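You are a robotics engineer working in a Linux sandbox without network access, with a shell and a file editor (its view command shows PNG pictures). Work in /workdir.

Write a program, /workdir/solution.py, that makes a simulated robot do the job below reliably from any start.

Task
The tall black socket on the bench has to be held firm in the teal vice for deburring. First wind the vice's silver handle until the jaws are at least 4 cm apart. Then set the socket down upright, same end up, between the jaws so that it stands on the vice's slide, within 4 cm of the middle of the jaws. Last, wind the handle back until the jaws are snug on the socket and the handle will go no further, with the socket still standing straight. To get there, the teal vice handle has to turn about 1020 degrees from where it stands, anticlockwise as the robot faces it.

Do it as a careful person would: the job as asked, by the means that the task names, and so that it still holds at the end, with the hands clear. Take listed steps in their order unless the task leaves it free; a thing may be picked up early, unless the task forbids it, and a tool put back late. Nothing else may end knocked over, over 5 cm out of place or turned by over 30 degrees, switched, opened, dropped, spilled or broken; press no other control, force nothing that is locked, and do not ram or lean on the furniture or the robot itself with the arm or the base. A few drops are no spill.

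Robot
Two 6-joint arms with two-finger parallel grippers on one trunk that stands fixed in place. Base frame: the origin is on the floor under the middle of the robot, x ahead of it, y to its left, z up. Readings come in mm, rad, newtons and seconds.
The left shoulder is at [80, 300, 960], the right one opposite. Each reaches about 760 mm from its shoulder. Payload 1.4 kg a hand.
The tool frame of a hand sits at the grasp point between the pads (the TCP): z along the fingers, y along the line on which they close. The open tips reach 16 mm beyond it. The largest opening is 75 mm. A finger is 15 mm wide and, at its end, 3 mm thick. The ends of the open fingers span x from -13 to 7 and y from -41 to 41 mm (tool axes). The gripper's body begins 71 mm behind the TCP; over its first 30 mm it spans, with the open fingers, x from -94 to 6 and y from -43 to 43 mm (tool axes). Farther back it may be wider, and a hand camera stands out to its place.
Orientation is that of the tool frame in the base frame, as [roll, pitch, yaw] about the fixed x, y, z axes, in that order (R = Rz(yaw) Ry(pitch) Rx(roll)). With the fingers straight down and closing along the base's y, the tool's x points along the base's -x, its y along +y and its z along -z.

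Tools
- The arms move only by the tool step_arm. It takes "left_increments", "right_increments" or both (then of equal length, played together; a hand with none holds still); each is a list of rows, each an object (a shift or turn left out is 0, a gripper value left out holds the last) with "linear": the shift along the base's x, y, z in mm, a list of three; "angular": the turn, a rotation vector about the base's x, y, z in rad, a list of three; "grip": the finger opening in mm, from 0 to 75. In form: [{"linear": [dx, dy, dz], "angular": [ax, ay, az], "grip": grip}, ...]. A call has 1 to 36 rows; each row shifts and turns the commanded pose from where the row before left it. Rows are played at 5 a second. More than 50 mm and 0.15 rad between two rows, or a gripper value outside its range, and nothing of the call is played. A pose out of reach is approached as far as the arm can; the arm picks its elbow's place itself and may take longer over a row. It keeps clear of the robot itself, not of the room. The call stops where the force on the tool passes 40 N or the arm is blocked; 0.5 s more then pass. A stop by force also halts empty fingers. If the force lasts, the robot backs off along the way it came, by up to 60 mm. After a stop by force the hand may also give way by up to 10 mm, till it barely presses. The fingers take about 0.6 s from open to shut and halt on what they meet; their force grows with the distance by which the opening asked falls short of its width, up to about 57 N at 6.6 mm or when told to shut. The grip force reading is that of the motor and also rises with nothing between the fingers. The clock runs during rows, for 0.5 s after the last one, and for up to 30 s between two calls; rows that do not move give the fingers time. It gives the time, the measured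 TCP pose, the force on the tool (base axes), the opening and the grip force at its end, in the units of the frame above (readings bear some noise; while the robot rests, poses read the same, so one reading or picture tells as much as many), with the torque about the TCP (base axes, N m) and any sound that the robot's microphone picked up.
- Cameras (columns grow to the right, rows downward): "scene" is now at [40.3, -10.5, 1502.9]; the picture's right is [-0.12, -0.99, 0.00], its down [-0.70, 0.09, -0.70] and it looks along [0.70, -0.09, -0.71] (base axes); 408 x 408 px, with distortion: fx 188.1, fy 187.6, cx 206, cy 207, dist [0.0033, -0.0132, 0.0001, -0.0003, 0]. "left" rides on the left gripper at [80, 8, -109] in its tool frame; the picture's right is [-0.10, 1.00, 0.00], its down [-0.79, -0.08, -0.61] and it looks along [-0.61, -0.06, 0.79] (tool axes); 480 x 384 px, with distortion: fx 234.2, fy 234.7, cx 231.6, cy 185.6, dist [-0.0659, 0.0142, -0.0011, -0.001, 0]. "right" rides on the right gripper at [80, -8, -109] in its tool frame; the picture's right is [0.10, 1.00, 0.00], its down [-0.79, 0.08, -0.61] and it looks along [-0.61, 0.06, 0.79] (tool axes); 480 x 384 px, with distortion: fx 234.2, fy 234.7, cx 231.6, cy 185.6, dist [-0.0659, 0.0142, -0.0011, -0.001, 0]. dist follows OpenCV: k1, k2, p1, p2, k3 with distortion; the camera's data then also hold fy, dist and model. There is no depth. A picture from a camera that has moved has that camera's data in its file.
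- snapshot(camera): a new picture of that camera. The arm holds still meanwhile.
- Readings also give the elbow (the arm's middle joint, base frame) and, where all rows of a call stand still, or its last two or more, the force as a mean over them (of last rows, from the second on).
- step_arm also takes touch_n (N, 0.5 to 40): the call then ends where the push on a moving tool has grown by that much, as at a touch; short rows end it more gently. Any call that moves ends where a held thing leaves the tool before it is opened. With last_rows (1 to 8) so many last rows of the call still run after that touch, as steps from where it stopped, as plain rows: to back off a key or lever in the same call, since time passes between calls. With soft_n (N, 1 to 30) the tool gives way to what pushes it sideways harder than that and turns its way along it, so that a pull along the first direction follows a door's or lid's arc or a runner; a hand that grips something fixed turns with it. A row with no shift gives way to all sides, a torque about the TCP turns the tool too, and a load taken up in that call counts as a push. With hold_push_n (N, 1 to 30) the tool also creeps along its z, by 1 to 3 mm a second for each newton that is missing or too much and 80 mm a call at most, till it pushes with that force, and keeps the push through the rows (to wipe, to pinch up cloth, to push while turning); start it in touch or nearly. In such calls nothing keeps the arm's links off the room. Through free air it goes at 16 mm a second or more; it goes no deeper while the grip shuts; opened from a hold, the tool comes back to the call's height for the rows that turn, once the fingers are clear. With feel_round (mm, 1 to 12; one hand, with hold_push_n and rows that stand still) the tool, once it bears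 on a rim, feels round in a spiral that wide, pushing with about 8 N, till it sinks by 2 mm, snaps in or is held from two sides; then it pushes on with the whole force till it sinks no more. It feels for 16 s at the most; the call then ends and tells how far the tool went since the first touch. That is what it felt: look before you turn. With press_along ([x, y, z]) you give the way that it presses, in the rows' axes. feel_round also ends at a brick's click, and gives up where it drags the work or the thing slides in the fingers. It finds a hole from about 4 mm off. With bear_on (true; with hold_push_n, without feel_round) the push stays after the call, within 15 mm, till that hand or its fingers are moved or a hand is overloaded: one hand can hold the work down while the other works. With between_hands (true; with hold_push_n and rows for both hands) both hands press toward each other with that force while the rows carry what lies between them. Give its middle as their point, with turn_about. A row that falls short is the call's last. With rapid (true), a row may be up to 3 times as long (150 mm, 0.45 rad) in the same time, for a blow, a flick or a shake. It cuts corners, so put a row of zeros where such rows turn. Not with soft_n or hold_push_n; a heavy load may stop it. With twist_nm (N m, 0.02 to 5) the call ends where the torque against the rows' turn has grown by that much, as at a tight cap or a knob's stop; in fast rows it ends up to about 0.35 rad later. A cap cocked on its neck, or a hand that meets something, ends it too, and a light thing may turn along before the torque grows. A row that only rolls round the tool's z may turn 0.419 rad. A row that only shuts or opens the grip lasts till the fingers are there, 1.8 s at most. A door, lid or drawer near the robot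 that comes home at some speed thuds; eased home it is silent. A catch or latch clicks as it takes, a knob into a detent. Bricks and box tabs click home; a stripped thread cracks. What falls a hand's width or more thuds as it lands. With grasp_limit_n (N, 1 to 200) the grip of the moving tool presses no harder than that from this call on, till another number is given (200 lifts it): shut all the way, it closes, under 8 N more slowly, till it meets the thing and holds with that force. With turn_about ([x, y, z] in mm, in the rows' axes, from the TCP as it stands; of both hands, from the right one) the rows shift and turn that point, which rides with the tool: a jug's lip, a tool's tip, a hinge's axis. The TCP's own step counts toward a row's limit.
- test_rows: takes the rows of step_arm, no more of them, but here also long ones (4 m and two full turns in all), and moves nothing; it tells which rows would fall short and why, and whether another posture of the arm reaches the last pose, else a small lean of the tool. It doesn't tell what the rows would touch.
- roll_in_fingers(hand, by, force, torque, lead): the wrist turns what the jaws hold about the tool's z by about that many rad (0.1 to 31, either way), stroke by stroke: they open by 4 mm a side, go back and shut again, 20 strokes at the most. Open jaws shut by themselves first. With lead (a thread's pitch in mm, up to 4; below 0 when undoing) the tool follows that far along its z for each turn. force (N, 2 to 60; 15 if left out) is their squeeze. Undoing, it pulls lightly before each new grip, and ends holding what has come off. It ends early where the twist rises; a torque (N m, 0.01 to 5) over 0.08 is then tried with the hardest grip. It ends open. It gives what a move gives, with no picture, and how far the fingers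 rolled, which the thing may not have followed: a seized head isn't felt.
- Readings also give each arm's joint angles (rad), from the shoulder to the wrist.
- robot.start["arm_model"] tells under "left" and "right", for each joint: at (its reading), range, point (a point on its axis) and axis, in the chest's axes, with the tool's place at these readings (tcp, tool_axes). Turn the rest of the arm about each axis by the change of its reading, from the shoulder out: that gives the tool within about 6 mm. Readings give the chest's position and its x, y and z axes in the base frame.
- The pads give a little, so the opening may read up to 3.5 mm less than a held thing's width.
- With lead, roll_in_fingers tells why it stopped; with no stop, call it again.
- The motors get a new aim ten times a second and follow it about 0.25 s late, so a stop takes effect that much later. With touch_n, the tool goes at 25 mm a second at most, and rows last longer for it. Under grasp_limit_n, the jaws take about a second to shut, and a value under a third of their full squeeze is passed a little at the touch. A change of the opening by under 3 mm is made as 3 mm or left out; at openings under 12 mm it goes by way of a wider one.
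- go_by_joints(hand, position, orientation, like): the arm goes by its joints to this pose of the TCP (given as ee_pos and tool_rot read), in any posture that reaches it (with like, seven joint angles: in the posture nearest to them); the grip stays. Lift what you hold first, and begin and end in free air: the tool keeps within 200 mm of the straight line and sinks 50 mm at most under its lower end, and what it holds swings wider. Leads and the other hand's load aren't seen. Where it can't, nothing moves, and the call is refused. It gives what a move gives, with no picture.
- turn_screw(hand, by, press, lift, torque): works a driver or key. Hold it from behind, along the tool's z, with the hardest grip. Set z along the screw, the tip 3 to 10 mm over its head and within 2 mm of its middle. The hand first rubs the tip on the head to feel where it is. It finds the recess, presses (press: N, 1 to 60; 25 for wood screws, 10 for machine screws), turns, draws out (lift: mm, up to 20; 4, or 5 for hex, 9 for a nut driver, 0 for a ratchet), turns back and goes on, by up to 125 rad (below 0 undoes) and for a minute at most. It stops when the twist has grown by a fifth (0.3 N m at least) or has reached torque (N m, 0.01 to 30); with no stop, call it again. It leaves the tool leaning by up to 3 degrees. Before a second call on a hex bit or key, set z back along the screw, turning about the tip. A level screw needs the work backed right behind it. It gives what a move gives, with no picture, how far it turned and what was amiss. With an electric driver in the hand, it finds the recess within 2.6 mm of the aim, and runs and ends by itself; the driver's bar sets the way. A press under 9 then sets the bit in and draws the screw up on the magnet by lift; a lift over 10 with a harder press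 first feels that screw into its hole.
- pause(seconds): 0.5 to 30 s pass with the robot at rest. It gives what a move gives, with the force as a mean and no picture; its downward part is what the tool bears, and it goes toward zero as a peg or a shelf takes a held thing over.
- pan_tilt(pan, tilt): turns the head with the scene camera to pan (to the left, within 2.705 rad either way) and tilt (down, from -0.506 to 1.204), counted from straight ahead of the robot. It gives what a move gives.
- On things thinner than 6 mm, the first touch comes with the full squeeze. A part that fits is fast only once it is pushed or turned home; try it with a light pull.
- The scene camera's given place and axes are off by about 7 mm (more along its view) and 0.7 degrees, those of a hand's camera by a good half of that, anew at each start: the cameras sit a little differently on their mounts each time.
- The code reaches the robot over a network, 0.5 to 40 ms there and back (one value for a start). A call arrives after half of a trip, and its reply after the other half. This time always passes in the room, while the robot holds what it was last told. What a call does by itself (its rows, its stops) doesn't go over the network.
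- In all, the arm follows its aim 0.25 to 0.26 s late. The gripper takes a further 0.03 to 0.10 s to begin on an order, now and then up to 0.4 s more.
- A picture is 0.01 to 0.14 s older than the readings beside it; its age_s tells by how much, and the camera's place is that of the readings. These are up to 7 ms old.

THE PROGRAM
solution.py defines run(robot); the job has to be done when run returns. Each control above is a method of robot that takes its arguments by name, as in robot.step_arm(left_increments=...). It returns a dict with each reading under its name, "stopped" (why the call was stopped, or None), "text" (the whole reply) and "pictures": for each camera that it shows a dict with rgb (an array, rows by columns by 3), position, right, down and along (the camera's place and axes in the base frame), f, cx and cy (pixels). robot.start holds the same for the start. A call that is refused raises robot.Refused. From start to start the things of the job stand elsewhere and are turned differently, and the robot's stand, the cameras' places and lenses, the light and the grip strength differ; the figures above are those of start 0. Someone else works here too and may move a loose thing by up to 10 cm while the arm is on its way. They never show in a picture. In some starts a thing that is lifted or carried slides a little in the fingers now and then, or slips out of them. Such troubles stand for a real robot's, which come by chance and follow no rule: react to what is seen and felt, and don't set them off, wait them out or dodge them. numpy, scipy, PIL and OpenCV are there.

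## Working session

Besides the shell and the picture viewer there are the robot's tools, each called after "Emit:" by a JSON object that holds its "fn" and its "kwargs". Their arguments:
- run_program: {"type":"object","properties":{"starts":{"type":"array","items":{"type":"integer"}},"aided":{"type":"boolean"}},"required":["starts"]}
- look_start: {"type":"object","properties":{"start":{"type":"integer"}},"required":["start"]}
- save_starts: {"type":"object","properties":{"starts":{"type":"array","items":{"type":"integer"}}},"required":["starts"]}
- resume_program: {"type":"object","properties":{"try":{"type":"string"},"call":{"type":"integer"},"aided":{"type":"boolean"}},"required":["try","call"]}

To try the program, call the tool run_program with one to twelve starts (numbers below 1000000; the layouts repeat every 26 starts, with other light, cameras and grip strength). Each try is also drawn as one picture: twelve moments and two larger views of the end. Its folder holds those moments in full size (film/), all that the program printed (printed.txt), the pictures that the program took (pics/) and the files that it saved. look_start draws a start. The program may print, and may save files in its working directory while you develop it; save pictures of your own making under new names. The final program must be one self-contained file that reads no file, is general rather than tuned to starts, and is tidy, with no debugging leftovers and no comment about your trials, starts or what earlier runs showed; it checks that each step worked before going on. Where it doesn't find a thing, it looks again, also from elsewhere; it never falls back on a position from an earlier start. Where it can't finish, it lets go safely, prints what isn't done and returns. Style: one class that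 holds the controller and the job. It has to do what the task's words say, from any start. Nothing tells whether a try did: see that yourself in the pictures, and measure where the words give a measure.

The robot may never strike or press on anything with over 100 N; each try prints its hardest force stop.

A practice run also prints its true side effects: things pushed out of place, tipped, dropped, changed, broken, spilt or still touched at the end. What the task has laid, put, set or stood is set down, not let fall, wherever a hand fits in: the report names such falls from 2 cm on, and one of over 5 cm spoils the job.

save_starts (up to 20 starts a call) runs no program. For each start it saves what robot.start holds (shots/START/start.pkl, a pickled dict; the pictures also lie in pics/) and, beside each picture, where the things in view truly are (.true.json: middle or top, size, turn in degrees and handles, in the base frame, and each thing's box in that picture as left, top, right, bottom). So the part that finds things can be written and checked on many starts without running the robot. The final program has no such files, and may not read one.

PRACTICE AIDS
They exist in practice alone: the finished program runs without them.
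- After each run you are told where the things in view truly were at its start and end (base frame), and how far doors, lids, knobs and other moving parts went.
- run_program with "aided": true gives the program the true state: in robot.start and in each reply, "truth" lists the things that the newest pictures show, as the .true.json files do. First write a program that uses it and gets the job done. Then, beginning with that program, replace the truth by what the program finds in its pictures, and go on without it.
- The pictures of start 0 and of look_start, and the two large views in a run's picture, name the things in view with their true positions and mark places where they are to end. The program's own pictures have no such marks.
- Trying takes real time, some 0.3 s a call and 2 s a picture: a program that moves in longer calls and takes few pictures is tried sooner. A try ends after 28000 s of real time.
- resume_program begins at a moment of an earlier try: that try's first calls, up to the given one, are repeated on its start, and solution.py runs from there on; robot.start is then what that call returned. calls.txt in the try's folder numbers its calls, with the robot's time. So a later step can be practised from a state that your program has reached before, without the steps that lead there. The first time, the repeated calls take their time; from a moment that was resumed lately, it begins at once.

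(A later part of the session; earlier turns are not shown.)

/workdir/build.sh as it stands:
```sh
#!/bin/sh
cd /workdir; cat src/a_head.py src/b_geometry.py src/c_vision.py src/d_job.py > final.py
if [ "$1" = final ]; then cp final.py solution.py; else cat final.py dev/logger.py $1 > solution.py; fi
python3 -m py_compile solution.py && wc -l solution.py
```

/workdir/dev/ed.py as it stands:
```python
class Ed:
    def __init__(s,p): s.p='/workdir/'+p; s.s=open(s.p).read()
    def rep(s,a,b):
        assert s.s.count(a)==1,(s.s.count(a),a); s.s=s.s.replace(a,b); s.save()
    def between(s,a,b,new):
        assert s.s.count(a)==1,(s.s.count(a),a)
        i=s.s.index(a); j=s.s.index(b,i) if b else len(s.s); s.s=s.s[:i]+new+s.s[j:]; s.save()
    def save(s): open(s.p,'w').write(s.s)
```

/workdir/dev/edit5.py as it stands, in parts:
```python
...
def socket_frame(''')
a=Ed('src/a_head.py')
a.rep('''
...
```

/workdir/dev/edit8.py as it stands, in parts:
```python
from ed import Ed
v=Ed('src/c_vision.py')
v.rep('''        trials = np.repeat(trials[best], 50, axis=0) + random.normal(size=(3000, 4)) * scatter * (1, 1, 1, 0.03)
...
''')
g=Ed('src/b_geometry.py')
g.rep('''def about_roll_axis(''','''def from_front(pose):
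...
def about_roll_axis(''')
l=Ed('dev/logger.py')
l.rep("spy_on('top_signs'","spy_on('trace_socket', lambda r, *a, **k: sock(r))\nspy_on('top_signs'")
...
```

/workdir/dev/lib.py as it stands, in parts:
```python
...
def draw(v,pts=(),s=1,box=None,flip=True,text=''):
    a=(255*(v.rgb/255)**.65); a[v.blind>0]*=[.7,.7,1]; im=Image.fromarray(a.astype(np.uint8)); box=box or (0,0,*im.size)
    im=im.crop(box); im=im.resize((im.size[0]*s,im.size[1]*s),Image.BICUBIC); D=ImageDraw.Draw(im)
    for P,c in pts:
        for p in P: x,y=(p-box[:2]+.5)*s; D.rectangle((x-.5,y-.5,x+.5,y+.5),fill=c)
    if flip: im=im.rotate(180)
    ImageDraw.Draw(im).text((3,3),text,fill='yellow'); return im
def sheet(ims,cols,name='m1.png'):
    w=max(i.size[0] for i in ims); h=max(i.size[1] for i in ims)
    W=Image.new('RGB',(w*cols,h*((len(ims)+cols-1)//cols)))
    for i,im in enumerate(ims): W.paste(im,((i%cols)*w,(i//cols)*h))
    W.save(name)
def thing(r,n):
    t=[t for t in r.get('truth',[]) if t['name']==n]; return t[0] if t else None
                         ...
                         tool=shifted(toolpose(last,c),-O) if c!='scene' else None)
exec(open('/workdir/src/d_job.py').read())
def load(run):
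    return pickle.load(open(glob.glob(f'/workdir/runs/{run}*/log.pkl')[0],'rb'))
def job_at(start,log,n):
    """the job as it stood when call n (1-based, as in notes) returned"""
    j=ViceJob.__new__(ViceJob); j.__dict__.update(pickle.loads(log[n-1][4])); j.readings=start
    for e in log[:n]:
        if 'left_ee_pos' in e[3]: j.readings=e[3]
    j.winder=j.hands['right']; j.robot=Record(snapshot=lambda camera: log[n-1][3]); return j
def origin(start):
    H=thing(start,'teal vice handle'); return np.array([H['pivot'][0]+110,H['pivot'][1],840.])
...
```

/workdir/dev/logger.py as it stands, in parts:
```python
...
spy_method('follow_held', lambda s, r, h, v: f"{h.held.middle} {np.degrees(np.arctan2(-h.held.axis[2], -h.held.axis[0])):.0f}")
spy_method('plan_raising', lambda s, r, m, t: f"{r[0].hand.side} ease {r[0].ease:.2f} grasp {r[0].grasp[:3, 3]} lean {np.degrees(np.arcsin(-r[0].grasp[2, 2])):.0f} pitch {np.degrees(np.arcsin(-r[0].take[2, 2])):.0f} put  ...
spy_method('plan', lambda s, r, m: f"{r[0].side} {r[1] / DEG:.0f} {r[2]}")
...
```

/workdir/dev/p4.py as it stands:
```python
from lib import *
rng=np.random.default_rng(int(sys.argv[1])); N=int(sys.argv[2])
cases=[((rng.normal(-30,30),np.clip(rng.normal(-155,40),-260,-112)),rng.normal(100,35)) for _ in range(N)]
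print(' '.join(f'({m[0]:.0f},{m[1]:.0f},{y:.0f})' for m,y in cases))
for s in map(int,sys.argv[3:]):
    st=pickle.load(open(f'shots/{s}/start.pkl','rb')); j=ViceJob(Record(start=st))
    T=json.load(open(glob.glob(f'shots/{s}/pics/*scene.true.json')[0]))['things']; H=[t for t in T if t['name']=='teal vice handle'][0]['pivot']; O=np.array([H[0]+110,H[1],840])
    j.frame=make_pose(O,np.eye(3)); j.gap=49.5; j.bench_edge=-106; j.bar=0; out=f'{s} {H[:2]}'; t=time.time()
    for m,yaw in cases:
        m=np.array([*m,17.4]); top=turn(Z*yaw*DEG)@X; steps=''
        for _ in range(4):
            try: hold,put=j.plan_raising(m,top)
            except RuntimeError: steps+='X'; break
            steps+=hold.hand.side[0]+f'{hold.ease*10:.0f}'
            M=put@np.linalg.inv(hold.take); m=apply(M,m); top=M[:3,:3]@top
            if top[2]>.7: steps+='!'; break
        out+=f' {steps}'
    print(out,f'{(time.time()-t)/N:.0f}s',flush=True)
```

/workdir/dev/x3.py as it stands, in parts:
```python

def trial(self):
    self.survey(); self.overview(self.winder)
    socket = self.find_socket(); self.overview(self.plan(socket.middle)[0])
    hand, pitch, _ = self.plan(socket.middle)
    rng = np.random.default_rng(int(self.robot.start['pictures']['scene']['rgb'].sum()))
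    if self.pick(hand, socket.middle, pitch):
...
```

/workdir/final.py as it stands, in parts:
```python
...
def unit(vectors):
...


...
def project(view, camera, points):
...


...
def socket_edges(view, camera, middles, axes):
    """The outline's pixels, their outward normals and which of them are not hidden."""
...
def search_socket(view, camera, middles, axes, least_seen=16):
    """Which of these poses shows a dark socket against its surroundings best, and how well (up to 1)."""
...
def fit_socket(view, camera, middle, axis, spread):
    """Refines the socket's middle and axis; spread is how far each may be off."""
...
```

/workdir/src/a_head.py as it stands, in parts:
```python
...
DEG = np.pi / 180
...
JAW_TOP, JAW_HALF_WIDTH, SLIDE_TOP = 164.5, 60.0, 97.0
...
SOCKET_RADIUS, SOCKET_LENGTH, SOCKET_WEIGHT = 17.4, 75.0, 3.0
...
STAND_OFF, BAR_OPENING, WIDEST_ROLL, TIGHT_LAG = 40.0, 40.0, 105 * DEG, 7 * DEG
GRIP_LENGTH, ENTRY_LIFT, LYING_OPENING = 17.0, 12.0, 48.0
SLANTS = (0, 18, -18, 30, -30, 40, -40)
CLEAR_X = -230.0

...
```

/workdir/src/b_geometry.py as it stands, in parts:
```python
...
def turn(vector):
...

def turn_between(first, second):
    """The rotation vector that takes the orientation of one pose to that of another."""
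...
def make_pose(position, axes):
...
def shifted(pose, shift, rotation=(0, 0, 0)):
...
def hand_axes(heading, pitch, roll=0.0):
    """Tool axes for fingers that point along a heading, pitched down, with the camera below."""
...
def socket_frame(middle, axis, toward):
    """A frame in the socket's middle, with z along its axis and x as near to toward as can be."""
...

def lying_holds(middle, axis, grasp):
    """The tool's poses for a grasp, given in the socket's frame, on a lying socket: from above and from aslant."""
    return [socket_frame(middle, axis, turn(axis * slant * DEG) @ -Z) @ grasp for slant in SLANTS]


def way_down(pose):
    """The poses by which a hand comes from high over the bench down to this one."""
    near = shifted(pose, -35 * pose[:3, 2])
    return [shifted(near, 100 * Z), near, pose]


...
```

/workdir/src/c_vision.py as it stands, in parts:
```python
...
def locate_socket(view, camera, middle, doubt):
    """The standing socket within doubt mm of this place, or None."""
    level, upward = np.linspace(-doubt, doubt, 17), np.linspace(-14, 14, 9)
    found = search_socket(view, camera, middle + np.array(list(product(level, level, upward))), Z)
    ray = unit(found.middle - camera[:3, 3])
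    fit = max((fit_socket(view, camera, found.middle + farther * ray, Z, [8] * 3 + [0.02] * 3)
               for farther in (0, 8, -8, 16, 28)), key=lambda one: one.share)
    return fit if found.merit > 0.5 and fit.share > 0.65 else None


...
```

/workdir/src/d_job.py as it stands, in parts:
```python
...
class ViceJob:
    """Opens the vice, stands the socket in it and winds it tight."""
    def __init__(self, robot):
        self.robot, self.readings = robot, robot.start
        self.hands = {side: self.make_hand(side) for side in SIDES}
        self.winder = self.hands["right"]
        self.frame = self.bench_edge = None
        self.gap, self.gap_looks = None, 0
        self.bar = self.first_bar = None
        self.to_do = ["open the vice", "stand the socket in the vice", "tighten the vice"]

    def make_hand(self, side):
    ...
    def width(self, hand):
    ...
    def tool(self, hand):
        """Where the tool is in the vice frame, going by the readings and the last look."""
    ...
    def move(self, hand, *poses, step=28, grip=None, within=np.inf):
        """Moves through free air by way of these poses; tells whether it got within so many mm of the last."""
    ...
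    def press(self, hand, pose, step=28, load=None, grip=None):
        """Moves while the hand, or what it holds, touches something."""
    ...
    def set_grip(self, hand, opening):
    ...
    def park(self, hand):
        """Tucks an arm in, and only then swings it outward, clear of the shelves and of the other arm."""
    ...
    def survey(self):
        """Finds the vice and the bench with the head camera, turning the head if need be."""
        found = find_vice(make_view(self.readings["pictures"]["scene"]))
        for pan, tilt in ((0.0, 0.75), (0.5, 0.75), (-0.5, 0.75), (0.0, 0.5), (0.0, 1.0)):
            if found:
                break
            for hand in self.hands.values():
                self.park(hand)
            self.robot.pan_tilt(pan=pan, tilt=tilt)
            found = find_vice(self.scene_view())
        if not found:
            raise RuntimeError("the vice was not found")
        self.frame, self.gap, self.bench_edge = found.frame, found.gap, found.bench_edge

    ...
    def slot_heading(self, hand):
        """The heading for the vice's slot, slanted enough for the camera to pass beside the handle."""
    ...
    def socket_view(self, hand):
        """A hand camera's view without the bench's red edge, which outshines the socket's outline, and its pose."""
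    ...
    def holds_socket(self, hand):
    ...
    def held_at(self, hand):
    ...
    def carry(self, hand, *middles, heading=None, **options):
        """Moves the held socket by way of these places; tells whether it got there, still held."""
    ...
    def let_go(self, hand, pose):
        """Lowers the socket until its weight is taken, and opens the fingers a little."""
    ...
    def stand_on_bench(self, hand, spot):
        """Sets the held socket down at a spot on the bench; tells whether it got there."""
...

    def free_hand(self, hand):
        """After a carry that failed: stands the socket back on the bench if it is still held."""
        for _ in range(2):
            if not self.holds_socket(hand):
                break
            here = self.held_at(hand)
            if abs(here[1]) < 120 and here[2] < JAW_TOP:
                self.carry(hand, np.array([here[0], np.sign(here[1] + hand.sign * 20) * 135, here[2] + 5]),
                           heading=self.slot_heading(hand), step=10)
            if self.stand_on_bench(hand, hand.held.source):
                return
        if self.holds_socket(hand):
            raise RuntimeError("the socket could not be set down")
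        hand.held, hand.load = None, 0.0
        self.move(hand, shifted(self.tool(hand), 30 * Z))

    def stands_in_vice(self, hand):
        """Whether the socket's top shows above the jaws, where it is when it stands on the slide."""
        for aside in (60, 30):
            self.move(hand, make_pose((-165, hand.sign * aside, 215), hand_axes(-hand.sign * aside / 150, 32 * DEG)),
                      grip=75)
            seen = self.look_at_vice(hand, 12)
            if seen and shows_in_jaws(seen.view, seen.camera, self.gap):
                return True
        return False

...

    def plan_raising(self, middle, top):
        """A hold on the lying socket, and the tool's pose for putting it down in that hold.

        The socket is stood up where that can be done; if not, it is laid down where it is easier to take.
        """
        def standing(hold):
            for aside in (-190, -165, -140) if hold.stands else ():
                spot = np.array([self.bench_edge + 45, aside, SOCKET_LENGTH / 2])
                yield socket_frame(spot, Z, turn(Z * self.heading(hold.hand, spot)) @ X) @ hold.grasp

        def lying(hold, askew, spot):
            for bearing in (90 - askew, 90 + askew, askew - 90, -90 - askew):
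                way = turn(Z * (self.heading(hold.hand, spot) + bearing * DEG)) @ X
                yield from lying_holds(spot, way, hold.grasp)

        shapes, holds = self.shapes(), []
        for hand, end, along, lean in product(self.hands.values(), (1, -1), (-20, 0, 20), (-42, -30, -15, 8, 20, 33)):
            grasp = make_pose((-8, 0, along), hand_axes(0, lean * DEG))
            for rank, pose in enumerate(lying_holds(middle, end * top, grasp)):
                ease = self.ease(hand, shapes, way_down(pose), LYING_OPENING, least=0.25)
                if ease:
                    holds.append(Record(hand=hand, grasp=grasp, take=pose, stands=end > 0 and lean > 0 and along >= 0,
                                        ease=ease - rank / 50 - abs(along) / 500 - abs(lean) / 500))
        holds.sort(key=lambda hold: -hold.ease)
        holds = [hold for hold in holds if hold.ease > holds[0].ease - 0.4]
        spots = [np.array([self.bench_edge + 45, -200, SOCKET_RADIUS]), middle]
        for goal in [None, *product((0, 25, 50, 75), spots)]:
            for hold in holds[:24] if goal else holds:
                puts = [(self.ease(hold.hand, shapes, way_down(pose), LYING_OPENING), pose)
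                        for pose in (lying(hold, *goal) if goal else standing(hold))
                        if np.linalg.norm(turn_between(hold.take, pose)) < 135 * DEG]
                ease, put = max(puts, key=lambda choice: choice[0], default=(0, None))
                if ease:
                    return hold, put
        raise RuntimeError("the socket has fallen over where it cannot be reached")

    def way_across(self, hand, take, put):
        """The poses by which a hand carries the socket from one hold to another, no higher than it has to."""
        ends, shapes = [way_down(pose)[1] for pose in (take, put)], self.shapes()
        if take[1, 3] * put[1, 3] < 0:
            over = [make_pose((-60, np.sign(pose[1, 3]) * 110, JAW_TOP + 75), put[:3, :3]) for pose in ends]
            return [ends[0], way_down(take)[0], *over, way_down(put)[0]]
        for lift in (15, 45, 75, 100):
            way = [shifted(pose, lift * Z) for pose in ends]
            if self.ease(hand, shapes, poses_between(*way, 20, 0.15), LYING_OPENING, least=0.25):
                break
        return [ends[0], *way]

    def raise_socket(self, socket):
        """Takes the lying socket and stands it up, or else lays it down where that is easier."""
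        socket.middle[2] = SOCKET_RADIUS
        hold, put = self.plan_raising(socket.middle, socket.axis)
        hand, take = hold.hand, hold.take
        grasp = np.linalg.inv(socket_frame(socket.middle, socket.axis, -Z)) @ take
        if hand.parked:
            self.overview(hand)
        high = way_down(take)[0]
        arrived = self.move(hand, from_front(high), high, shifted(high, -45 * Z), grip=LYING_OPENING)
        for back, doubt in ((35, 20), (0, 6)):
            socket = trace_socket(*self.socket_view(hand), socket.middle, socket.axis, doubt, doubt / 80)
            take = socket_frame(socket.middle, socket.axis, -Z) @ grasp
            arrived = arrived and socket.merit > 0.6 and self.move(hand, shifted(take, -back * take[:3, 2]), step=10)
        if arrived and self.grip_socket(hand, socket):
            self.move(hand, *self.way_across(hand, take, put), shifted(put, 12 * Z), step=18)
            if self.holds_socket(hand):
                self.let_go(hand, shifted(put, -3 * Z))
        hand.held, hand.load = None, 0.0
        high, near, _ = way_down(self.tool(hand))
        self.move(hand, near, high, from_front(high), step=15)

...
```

View /workdir/m1.png

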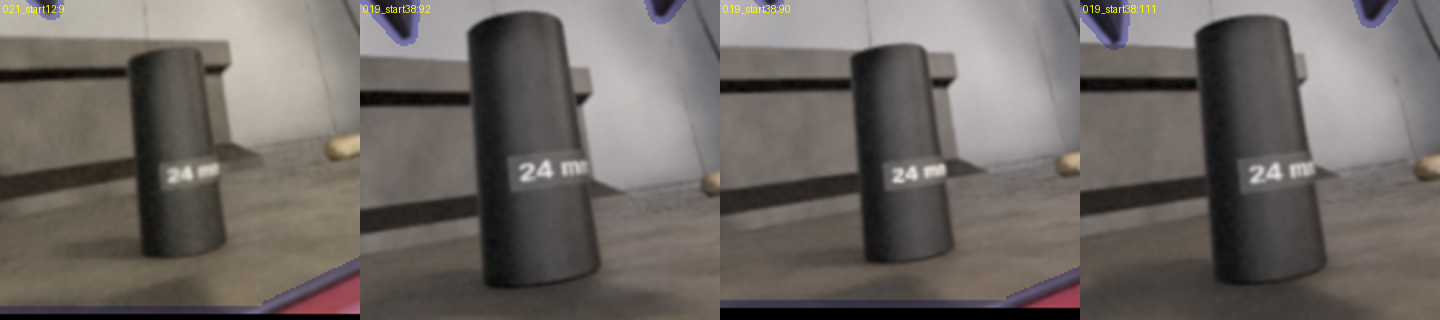

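```bash
cd /workdir && cat > dev/v21.py <<'E'
from lib import *
import os
if not os.path.exists('dev/picks.pkl'):
    out=[]
    for f in sorted(glob.glob('runs/01[349]*/log.pkl')+glob.glob('runs/021*/log.pkl')):
        start,log=pickle.load(open(f,'rb')); O=origin(start); prev=0
        for n,(name,tag,k,r,st) in enumerate(log,1):
            if name=='snapshot' and 'pick' in tag.split('/') and thing(r,'impact socket'):
                j=job_at(start,log,n); h=j.hands[k['camera']]; view,cam=j.socket_view(h)
                first=n-prev>2; prev=n; view.teal=None; view.rgb=view.rgb.astype(np.float16)
                out.append((f.split('/')[1],n,k['camera'],view,cam,np.array(thing(r,'impact socket')['centre'])-O,first))
    pickle.dump(out,open('dev/picks.pkl','wb'))
out=pickle.load(open('dev/picks.pkl','rb'))
def variant(spread,starts,refit):
    def f(view,camera,middle,doubt):
        level, upward = np.linspace(-doubt, doubt, 17), np.linspace(-14, 14, 9)
        found = search_socket(view, camera, middle + np.array(list(product(level, level, upward))), Z)
        ray = unit(found.middle - camera[:3, 3])
        fits=[fit_socket(view, camera, found.middle + farther * ray, Z, [8] * 3 + [spread] * 3) for farther in starts]
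        if refit: fits+=[fit_socket(view,camera,a.middle,a.axis,[8]*3+[spread]*3) for a in sorted(fits,key=lambda a:-a.share)[:refit]]
        fit=max(fits,key=lambda a:a.share); fit.merit=found.merit; return fit
    return f
V={'a':variant(.02,(0,8,-8,16,28),0),'b':variant(.05,(0,8,-8,16,28),0),'c':variant(.05,(0,8,-8,16,28),3),'d':variant(.02,(0,8,-8,16,28),3)}
for name in sys.argv[1:]:
    rng=np.random.default_rng(0); sh=[]; sc=[]; t=time.time(); bad=[]
    for run,n,side,view,cam,S,first in out:
        view.rgb=view.rgb.astype(np.float32)
        fits=[V[name](view,cam,S+rng.normal(0,4,3)+(2,0,2),32 if first else 14) for _ in range(3)]
        sh+=[f.share for f in fits]; M=np.array([f.middle for f in fits]); sc.append(np.abs(M-np.median(M,0)).max())
        if min(f.share for f in fits)<.7 or sc[-1]>3: bad.append(f'{run}:{n}{side[0]} {min(f.share for f in fits):.2f}/{sc[-1]:.1f}')
    print(name,len(sh),'share pct',np.percentile(sh,[0,1,5,50]),'scatter',np.percentile(sc,[50,90,99,100]),f'{(time.time()-t)/len(sh):.2f}s',bad,flush=True)
E
python3 dev/v21.py; (python3 dev/v21.py a b > /tmp/a.txt & python3 dev/v21.py c d > /tmp/b.txt; wait); cat /tmp/a.txt /tmp/b.txt
```

```text
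a 471 share pct [0.56 0.72 0.84 0.94] scatter [ 0.05  0.42  6.31 10.49] 0.15s ['013_start37:89l 0.69/0.3', '014_start27:111l 0.59/5.8', '014_start39:104l 0.69/6.7', '019_start38:92l 0.56/10.5', '021_start11:9l 0.81/6.0']
b 471 share pct [0.53 0.72 0.84 0.94] scatter [ 0.07  0.48  6.43 10.01] 0.15s ['013_start37:89l 0.69/0.5', '014_start27:111l 0.66/6.2', '014_start39:104l 0.69/6.8', '019_start38:92l 0.53/10.0', '021_start11:9l 0.81/6.0']
c 471 share pct [0.59 0.74 0.84 0.94] scatter [0.07 0.57 7.87 9.37] 0.23s ['013_start37:89l 0.69/9.4', '014_start27:111l 0.66/6.2', '014_start39:104l 0.69/6.8', '019_start38:92l 0.59/9.3', '021_start11:9l 0.81/6.0']
d 471 share pct [0.56 0.72 0.84 0.94] scatter [ 0.05  0.42  6.31 10.49] 0.23s ['014_start27:111l 0.59/5.8', '014_start39:104l 0.69/6.7', '019_start38:92l 0.56/10.5', '021_start11:9l 0.81/6.0']
```

```bash
cd /workdir && cat > dev/v22.py <<'E'
from lib import *
out=pickle.load(open('dev/picks.pkl','rb')); ims=[]
for run,n,side,view,cam,S,first in out:
    if f'{run}:{n}' in sys.argv:
        view.rgb=view.rgb.astype(np.float32); rng=np.random.default_rng(0); worst=None
        for _ in range(8):
            middle=S+rng.normal(0,4,3)+(2,0,2); doubt=32 if first else 14
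            level, upward = np.linspace(-doubt, doubt, 17), np.linspace(-14, 14, 9)
            found = search_socket(view, cam, middle + np.array(list(product(level, level, upward))), Z)
            ray = unit(found.middle - cam[:3, 3])
            fit = max((fit_socket(view, cam, found.middle + farther * ray, Z, [8] * 3 + [0.02] * 3) for farther in (0, 8, -8, 16, 28)), key=lambda one: one.share)
            if not worst or fit.share<worst[0].share: worst=fit,found
        fit,found=worst; c=project(view,cam,S).astype(int)
        ims.append(draw(view,[(socket_edges(view,cam,fit.middle,fit.axis)[0],'red'),(socket_edges(view,cam,found.middle,Z)[0],'cyan')],s=3,box=(c[0]-55,c[1]-90,c[0]+55,c[1]+90),text=f'{run}:{n} {fit.share:.2f}'))
sheet(ims,5)
E
python3 dev/v22.py 013_start37:89 014_start27:111 014_start39:104 019_start38:92 021_start11:9
```

```text
(no output)
```

View /workdir/m1.png

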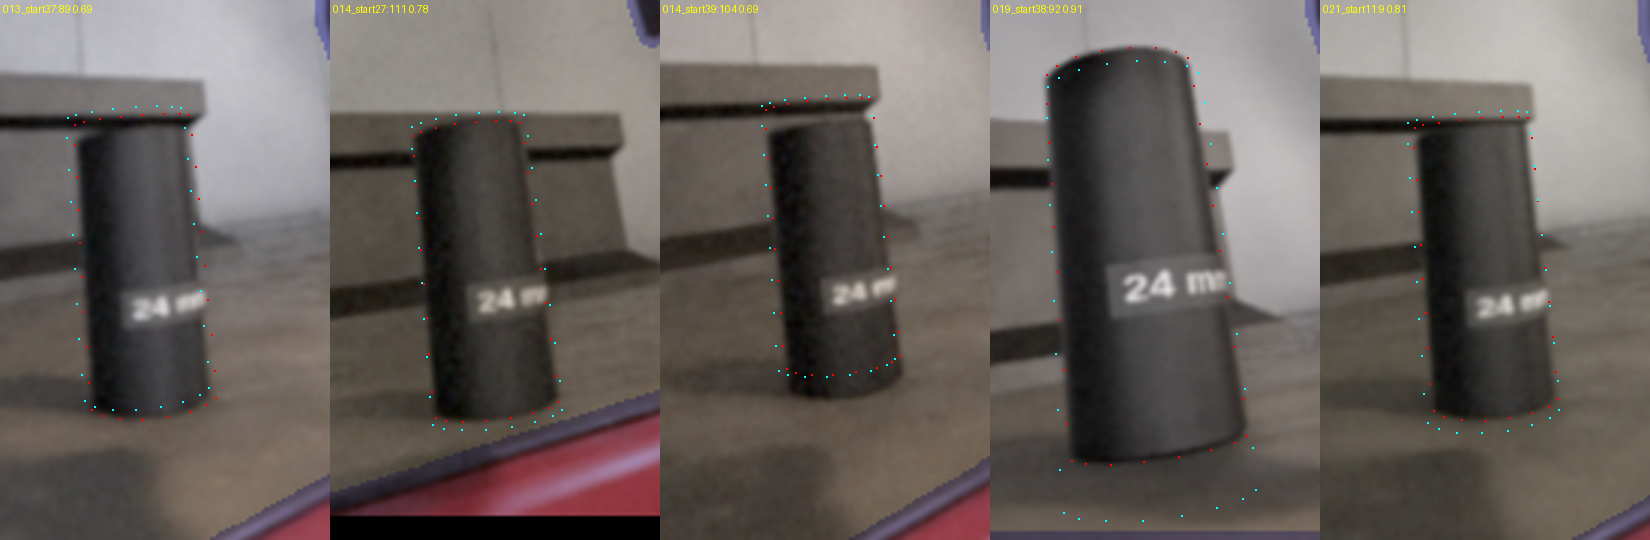

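```bash
cd /workdir && python3 - <<'E'
s=open('dev/v21.py').read()
s=s.replace("found.middle + farther * ray, Z, [8] * 3 + [spread] * 3) for farther in starts]","found.middle + farther * ray + up * Z, Z, [8] * 3 + [spread] * 3) for farther,up in starts]")
s=s.replace(s[s.index("V={"):s.index("for name in")],"V={'a':variant(.02,list(product((0,12,24),(0,-7,7))),0),'b':variant(.03,list(product((0,-8,9,18,28),(0,-7,7))),0)}\n")
open('dev/v21.py','w').write(s)
E
(python3 dev/v21.py a > /tmp/a.txt & python3 dev/v21.py b > /tmp/b.txt; wait); cat /tmp/a.txt /tmp/b.txt
```

```text
a 471 share pct [0.72 0.78 0.88 0.94] scatter [0.08 0.75 4.   5.62] 0.26s ['019_start48:111l 0.91/4.1', '021_start11:9l 0.81/5.6', '021_start33:9r 0.94/3.9']
b 471 share pct [0.72 0.8  0.88 0.97] scatter [0.12 1.14 2.66 3.63] 0.41s ['019_start48:111l 0.94/3.6']
```

```bash
cd /workdir/dev && python3 - <<'E'
from ed import Ed
e=Ed('src/c_vision.py')
e.rep("""    fit = max((fit_socket(view, camera, found.middle + farther * ray, Z, [8] * 3 + [0.02] * 3)
               for farther in (0, 8, -8, 16, 28)), key=lambda one: one.share)
""","""    fit = max((fit_socket(view, camera, found.middle + farther * ray + higher * Z, Z, [8] * 3 + [0.03] * 3)
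               for farther, higher in product((0, -8, 9, 18, 28), (0, -7, 7))), key=lambda one: one.share)
""")
e=Ed('src/a_head.py')
e.rep("SLANTS = (0, 18, -18, 30, -30, 40, -40)\n","")
e=Ed('src/b_geometry.py')
e.between("def lying_holds(","def way_down(",'''def lying_holds(middle, axis, grasp):
    """The tool's poses for a grasp, given in the socket's frame, on a lying socket, each with its risk.

    A slanted hand reaches farther, but its lower finger may meet the bench and roll the socket away.
    """
    return [(socket_frame(middle, axis, turn(axis * slant * DEG) @ -Z) @ grasp, abs(slant / 48) ** 3)
            for slant in (0, 18, -18, 28, -28, 38, -38)]


''')
e=Ed('src/d_job.py')
e.between("    def plan_raising(","    def way_across(",'''    def plan_raising(self, middle, top):
        """A hold on the lying socket, and the tool's pose for putting it down in that hold.

        The socket is stood up where that can be done; if not, it is laid down where it is easier to take.
        """
        def standing(hold):
            for aside in (-190, -165, -140) if hold.stands else ():
                spot = np.array([self.bench_edge + 45, aside, SOCKET_LENGTH / 2])
                yield socket_frame(spot, Z, turn(Z * self.heading(hold.hand, spot)) @ X) @ hold.grasp, 0.0

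        def lying(hold, askew, spot):
            for bearing in (90 - askew, 90 + askew, askew - 90, -90 - askew):
                axis = turn(Z * (self.heading(hold.hand, spot) + bearing * DEG)) @ X
                yield from lying_holds(spot, axis, hold.grasp)

        shapes, holds = self.shapes(), []
        for hand, end, along, lean in product(self.hands.values(), (1, -1), (-20, 0, 20), (-42, -30, -15, 8, 20, 33)):
            grasp = make_pose((-8, 0, along), hand_axes(0, lean * DEG))
            for pose, risk in lying_holds(middle, end * top, grasp):
                ease = self.ease(hand, shapes, way_down(pose), LYING_OPENING, least=0.25)
                if ease:
                    holds.append(Record(hand=hand, grasp=grasp, take=pose, stands=end > 0 and lean > 0 and along >= 0,
                                        merit=ease - risk - (abs(along) + abs(lean)) / 500))
        holds.sort(key=lambda hold: -hold.merit)
        holds = [hold for hold in holds if hold.merit > holds[0].merit - 0.3]
        spots = [np.array([self.bench_edge + 45, -200, SOCKET_RADIUS]), middle]
        for goal in [None, *product((0, 25, 50, 75), spots)]:
            for hold in holds:
                puts = [(self.ease(hold.hand, shapes, way_down(pose), LYING_OPENING) - 1.5 * risk, pose)
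                        for pose, risk in (lying(hold, *goal) if goal else standing(hold))
                        if np.linalg.norm(turn_between(hold.take, pose)) < 135 * DEG]
                merit, put = max(puts, key=lambda choice: choice[0], default=(0, None))
                if merit > 0.4:
                    return hold, put
        raise RuntimeError("the socket has fallen over where it cannot be reached")

''')
e.between("    def free_hand(self, hand):","    def stands_in_vice",'''    def free_hand(self, hand):
        """After a carry that failed: puts the socket back if it is still held, or else lowers it where it is."""
        if self.holds_socket(hand):
            here = self.held_at(hand)
            if abs(here[1]) < 120 and here[2] < JAW_TOP:
                self.carry(hand, np.array([here[0], np.sign(here[1] + hand.sign * 20) * 135, here[2] + 5]),
                           heading=self.slot_heading(hand), step=10)
            if self.holds_socket(hand) and self.stand_on_bench(hand, hand.held.source):
                return
        while self.holds_socket(hand):
            pose = self.tool(hand)
            self.press(hand, shifted(pose, -15 * Z), step=5)
            if self.tool(hand)[2, 3] > pose[2, 3] - 6:
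                self.let_go(hand, self.tool(hand))
                break
        hand.held, hand.load = None, 0.0
        self.move(hand, shifted(self.tool(hand), 30 * Z))

''')
e.between("        for hand in self.hands.values():\n            self.park(hand)\n\n\ndef run","\n\ndef run",'''        for hand in self.hands.values():
            if hand.held:
                self.free_hand(hand)
            if self.width(hand) < BAR_OPENING - 5:
                self.set_grip(hand, BAR_OPENING)
            self.park(hand)
''')
e=Ed('dev/logger.py')
e.rep("ease {r[0].ease:.2f}","ease {r[0].merit:.2f}")
E
cd /workdir; sed -i 's/hold.ease\*10/hold.merit*10/' dev/p4.py; (python3 dev/p4.py 1 12 0 4 23 6 10 > /tmp/a.txt & python3 dev/p4.py 1 12 12 3 2 11 5 > /tmp/b.txt; wait); cat /tmp/a.txt; tail -n +2 /tmp/b.txt
```

```text
(-20,-122,112) (-69,-119,116) (-46,-132,113) (-21,-154,119) (-52,-162,83) (-12,-153,90) (-53,-165,100) (-38,-112,135) (-111,-231,94) (-43,-146,108) (34,-199,87) (31,-129,123)
0 [633.0, 70.0] X r2! X X r5r7r7r7 X r3r7r7r7 r0! r7! r-2r7r7r7 X X 10s
4 [633.0, 20.0] X r5! r2r8! r1! r5r8r8r8 r-1r8r8r8 r2! r3! r8! r2! X X 8s
23 [583.0, -30.0] r5r8! r5! r8r8! r7! r8r8! r5r8! r8! r5! r10! r5! r2r8! r2! 3s
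6 [583.0, 20.0] r5r8! r5! r6r8! r5! r8r8! r5r8! r6! r5! r10! r5! r2r8! r-2! 3s
10 [583.0, 70.0] r3r8! r5! r5r8! r5! r8r8! r5r8! r5! r5! r9! r5! r1r8! X 3s
12 [583.0, 120.0] r-1r6! r4! r4r6! r2! r7r6! r3r6! r5r6! r3! r8! r4r6! r-2r6! X 3s
3 [533.0, 20.0] r8r10! r10r10! r8r10! r8! r10r10! r8r10! r8! r9r10! r10! r5! r6r10! r5! 3s
2 [533.0, 70.0] r6r10! r5! r8r10! r8! r10r10! r8r10! r8! r5! r10! r5! r6r10! r4! 3s
11 [533.0, 120.0] r5r8! r5! r7r8! r5! r10r8! r8r8! r5! r5! r10! r5! r5r8! r-0! 3s
5 [533.0, 170.0] r3r8! r4! r5r8! r4! r9r8! r7r8! r8r8! l8r10r8! r8! r6r8! r4r8! X 4s
```

```bash
cd /workdir/dev && python3 - <<'E'
from ed import Ed
e=Ed('src/d_job.py')
e.rep("def plan_raising(self, middle, top):","def plan_raising(self, middle, top, tolerance):")
e.rep("""        The socket is stood up where that can be done; if not, it is laid down where it is easier to take.
""","""        The socket is stood up if a hold allows it whose merit is within tolerance of the best;
        if not, it is laid down where it is easier to take.
""")
e.rep("holds[0].merit - 0.3]","holds[0].merit - tolerance]")
e.rep("for aside in (-190, -165, -140) if hold.stands","for aside in (-165, -190, -220) if hold.stands")
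e.rep("np.array([self.bench_edge + 45, -200, SOCKET_RADIUS])","np.array([self.bench_edge + 45, -250, SOCKET_RADIUS])")
e.rep("""        hold, put = self.plan_raising(socket.middle, socket.axis)
""","""        self.raisings += 1
        hold, put = self.plan_raising(socket.middle, socket.axis, 0.3 * self.raisings)
""")
e.rep("        self.bar = self.first_bar = None\n","        self.bar = self.first_bar = None\n        self.raisings = 0\n")
e=Ed('dev/logger.py')
e.rep("lambda s, r, m, t:","lambda s, r, m, t, k:")
E
cd /workdir; sed -i 's/j.plan_raising(m,top)/j.plan_raising(m,top,.3*(_+1))/' dev/p4.py; (python3 dev/p4.py 1 12 0 4 23 6 10 > /tmp/a.txt & python3 dev/p4.py 1 12 12 3 2 11 5 > /tmp/b.txt; wait); cat /tmp/a.txt; tail -n +2 /tmp/b.txt
```

```text
(-20,-122,112) (-69,-119,116) (-46,-132,113) (-21,-154,119) (-52,-162,83) (-12,-153,90) (-53,-165,100) (-38,-112,135) (-111,-231,94) (-43,-146,108) (34,-199,87) (31,-129,123)
0 [633.0, 70.0] X r2! X X r5r8r8r8 X r3r8r8r8 r0! r7! r-2r8r8r8 X X 12s
4 [633.0, 20.0] X r5! r3r5! r1! r4r5! r-1r5r5! r2! r3! r8! r2! X X 4s
23 [583.0, -30.0] r5r8! r5! r8r8! r7! r8r8! r5r8! r8! r5! r10! r5! r2r8! r2! 3s
6 [583.0, 20.0] r5r8! r5! r6r8! r5! r8r8! r5r8! r6! r5! r10! r5! r2r8! r-2! 3s
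10 [583.0, 70.0] r3r8! r5! r5r8! r5! r8r8! r5r8! r5! r5! r9! r5! r1r8! X 3s
12 [583.0, 120.0] r-1r8! r4! r4r8! r2! r8r8! r4r8! r5r8! r3! r8! r4r8! r-0r8! X 4s
3 [533.0, 20.0] r8r10! r10r10! r8r10! r8! r10r10! r8r10! r8! r9r10! r10! r5! r6r10! r5! 4s
2 [533.0, 70.0] r6r10! r5! r8r10! r8! r10r10! r8r10! r8! r5! r10! r5! r6r10! r4! 3s
11 [533.0, 120.0] r5r10! r5! r7r10! r5! r10r10! r8r10! r5! r5! r10! r5! r5r10! r-0! 3s
5 [533.0, 170.0] r3r8! r4! r5r8! r4! r9r8! r7r8! r8r8! l8l6! r8! r6r8! r4r8! X 4s
```

```bash
cd /workdir && cat > dev/p5.py <<'E'
from lib import *
for s in map(int,sys.argv[1:]):
    st=pickle.load(open(f'shots/{s}/start.pkl','rb')); j=ViceJob(Record(start=st))
    T=json.load(open(glob.glob(f'shots/{s}/pics/*scene.true.json')[0]))['things']; H=[t for t in T if t['name']=='teal vice handle'][0]['pivot']; O=np.array([H[0]+110,H[1],840])
    j.frame=make_pose(O,np.eye(3)); j.gap=49.5; j.bench_edge=-106; j.bar=0; shapes=j.shapes(); h=j.winder
    print(s,H[:2],'stand put:',{(lean,along):[round(j.ease(h,shapes,way_down(socket_frame(sp,Z,turn(Z*j.heading(h,sp))@X)@make_pose((-8,0,along),hand_axes(0,lean*DEG))),48),1) for sp in (np.array([-61,y,37.5]) for y in (-165,-220))] for lean in (8,20,33) for along in (0,20)})
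    for spot in ((-61,-250,17.4),(-61,-200,17.4)):
        spot=np.array(spot); out=''
        for yaw in range(-180,180,20):
            top=turn(Z*yaw*DEG)@X; best=(-9,0)
            for along,lean in product((0,20),(8,20,33)):
                for pose,risk in lying_holds(spot,top,make_pose((-8,0,along),hand_axes(0,lean*DEG))):
                    e=j.ease(h,shapes,way_down(pose),48,least=.25)
                    if e: best=max(best,(e-risk,lean))
            if best[0]>-9: out+=f' {yaw}:{best[0]:.1f}/{best[1]}'
        print('  ',spot[1],out)
E
python3 dev/p5.py 0 4 12 3 | sed 's/np.float64//g'
```

```text
0 [633.0, 70.0] stand put: {(8, 0): [(1.0), (1.0)], (8, 20): [(1.0), (1.0)], (20, 0): [(1.0), (1.0)], (20, 20): [(1.0), (1.0)], (33, 0): [(1.0), (1.0)], (33, 20): [(1.0), (1.0)]}
   -250.0  -100:0.8/20 -80:0.5/8 100:0.5/8 120:0.7/20 140:0.6/33
   -200.0  -100:0.8/33 -80:0.5/8 100:0.3/8 120:0.6/20 140:0.9/33
4 [633.0, 20.0] stand put: {(8, 0): [(1.0), (1.0)], (8, 20): [(1.0), (1.0)], (20, 0): [(1.0), (1.0)], (20, 20): [(1.0), (1.0)], (33, 0): [(1.0), (1.0)], (33, 20): [(1.0), (1.0)]}
   -250.0  -120:0.9/33 -100:0.7/20 -80:0.5/8 80:0.2/8 100:0.6/8 120:0.9/33
   -200.0  -100:0.8/20 -80:0.5/8 100:0.5/8 120:0.7/20 140:0.6/33
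12 [583.0, 120.0] stand put: {(8, 0): [(1.0), (1.0)], (8, 20): [(1.0), (1.0)], (20, 0): [(1.0), (1.0)], (20, 20): [(1.0), (1.0)], (33, 0): [(1.0), (1.0)], (33, 20): [(1.0), (1.0)]}
   -250.0  -100:1.0/33 -80:0.9/8 -60:0.6/8 80:0.2/8 100:0.6/8 120:0.9/33 140:1.0/33
   -200.0  -100:1.0/33 -80:0.8/8 -60:0.5/8 100:0.5/8 120:0.7/8 140:1.0/33
3 [533.0, 20.0] stand put: {(8, 0): [(1.0), (1.0)], (8, 20): [(1.0), (1.0)], (20, 0): [(1.0), (1.0)], (20, 20): [(1.0), (1.0)], (33, 0): [(1.0), (1.0)], (33, 20): [(1.0), (1.0)]}
   -250.0  -120:0.9/33 -100:1.0/33 -80:1.0/20 -60:0.9/8 -40:0.5/8 60:0.6/8 80:0.9/8 100:1.0/20 120:1.1/33
   -200.0  -100:1.0/33 -80:1.0/20 -60:0.9/8 -40:0.6/8 80:0.9/8 100:1.0/8 120:1.0/33 140:1.0/33
```

```bash
cd /workdir/dev && python3 - <<'E'
from ed import Ed
e=Ed('src/d_job.py')
e.between("        def lying(hold, askew, spot):","        shapes, holds = self.shapes(), []",'''        def lying(hold, bearing, spot):
            for way in (bearing, -bearing):
                axis = hold.end * turn(Z * (self.heading(hold.hand, spot) + way * DEG)) @ X
                for pose, risk in lying_holds(spot, axis, hold.grasp):
                    if np.linalg.norm(turn_between(hold.take, pose)) < 135 * DEG:
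                        yield pose, risk

''')
e.rep("""holds.append(Record(hand=hand, grasp=grasp, take=pose, stands=end > 0 and lean > 0 and along >= 0,
                                        merit=ease - risk - (abs(along) + abs(lean)) / 500))""",
"""holds.append(Record(hand=hand, grasp=grasp, take=pose, end=end,
                                        stands=end > 0 and lean > 0 and along >= 0,
                                        merit=ease - risk - (abs(along) + abs(lean)) / 500))""")
e.rep("product((0, 25, 50, 75), spots)","product((112, 95, 135, 70, 160, 30), spots)")
e.rep("""                        for pose, risk in (lying(hold, *goal) if goal else standing(hold))
                        if np.linalg.norm(turn_between(hold.take, pose)) < 135 * DEG]
""","""                        for pose, risk in (lying(hold, *goal) if goal else standing(hold))]
""")
E
cd /workdir; (python3 dev/p4.py 1 12 0 4 23 6 10 > /tmp/a.txt & python3 dev/p4.py 1 12 12 3 2 11 5 > /tmp/b.txt; wait); cat /tmp/a.txt; tail -n +2 /tmp/b.txt
```

```text
(-20,-122,112) (-69,-119,116) (-46,-132,113) (-21,-154,119) (-52,-162,83) (-12,-153,90) (-53,-165,100) (-38,-112,135) (-111,-231,94) (-43,-146,108) (34,-199,87) (31,-129,123)
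0 [633.0, 70.0] X r2! X X r5r7r0r7! X r3r7r0r7! r0! r7! r-2r7r0r7! X X 9s
4 [633.0, 20.0] X r5! r3r8! r1! r3r5! r-1r3r8! r2! r3! r8! r2! X X 4s
23 [583.0, -30.0] r5r10! r5! r8r10! r7! r8r10! r5r10! r8! r5! r10! r5! r2r10! r2! 4s
6 [583.0, 20.0] r5r10! r5! r6r10! r5! r8r10! r5r10! r6! r5! r10! r5! r0r10! r-2! 4s
10 [583.0, 70.0] r3r10! r5! r5r10! r5! r7r10! r4r10! r5! r5! r9! r5! r1r8! X 4s
12 [583.0, 120.0] r-1r9! r4! r4r9! r2! r7r8! r3r8! r5r9! r3! r8! r4r9! r-2r8! X 4s
3 [533.0, 20.0] r8r10! r10r10! r8r10! r8! r10r10! r8r10! r8! r9r10! r10! r5! r6r10! r5! 3s
2 [533.0, 70.0] r6r10! r5! r8r10! r8! r10r10! r8r10! r8! r5! r10! r5! r6r10! r4! 3s
11 [533.0, 120.0] r5r10! r5! r7r10! r5! r8r10! r7r10! r5! r5! r10! r5! r5r10! r-0! 3s
5 [533.0, 170.0] r3r10! r4! r5r10! r4! l8r5r10! r5r10! r8r10! l8l6! r8! r6r10! r3r10! X 5s
```

```bash
cd /workdir && ./build.sh dev/x3.py
```

```text
1398 solution.py
```

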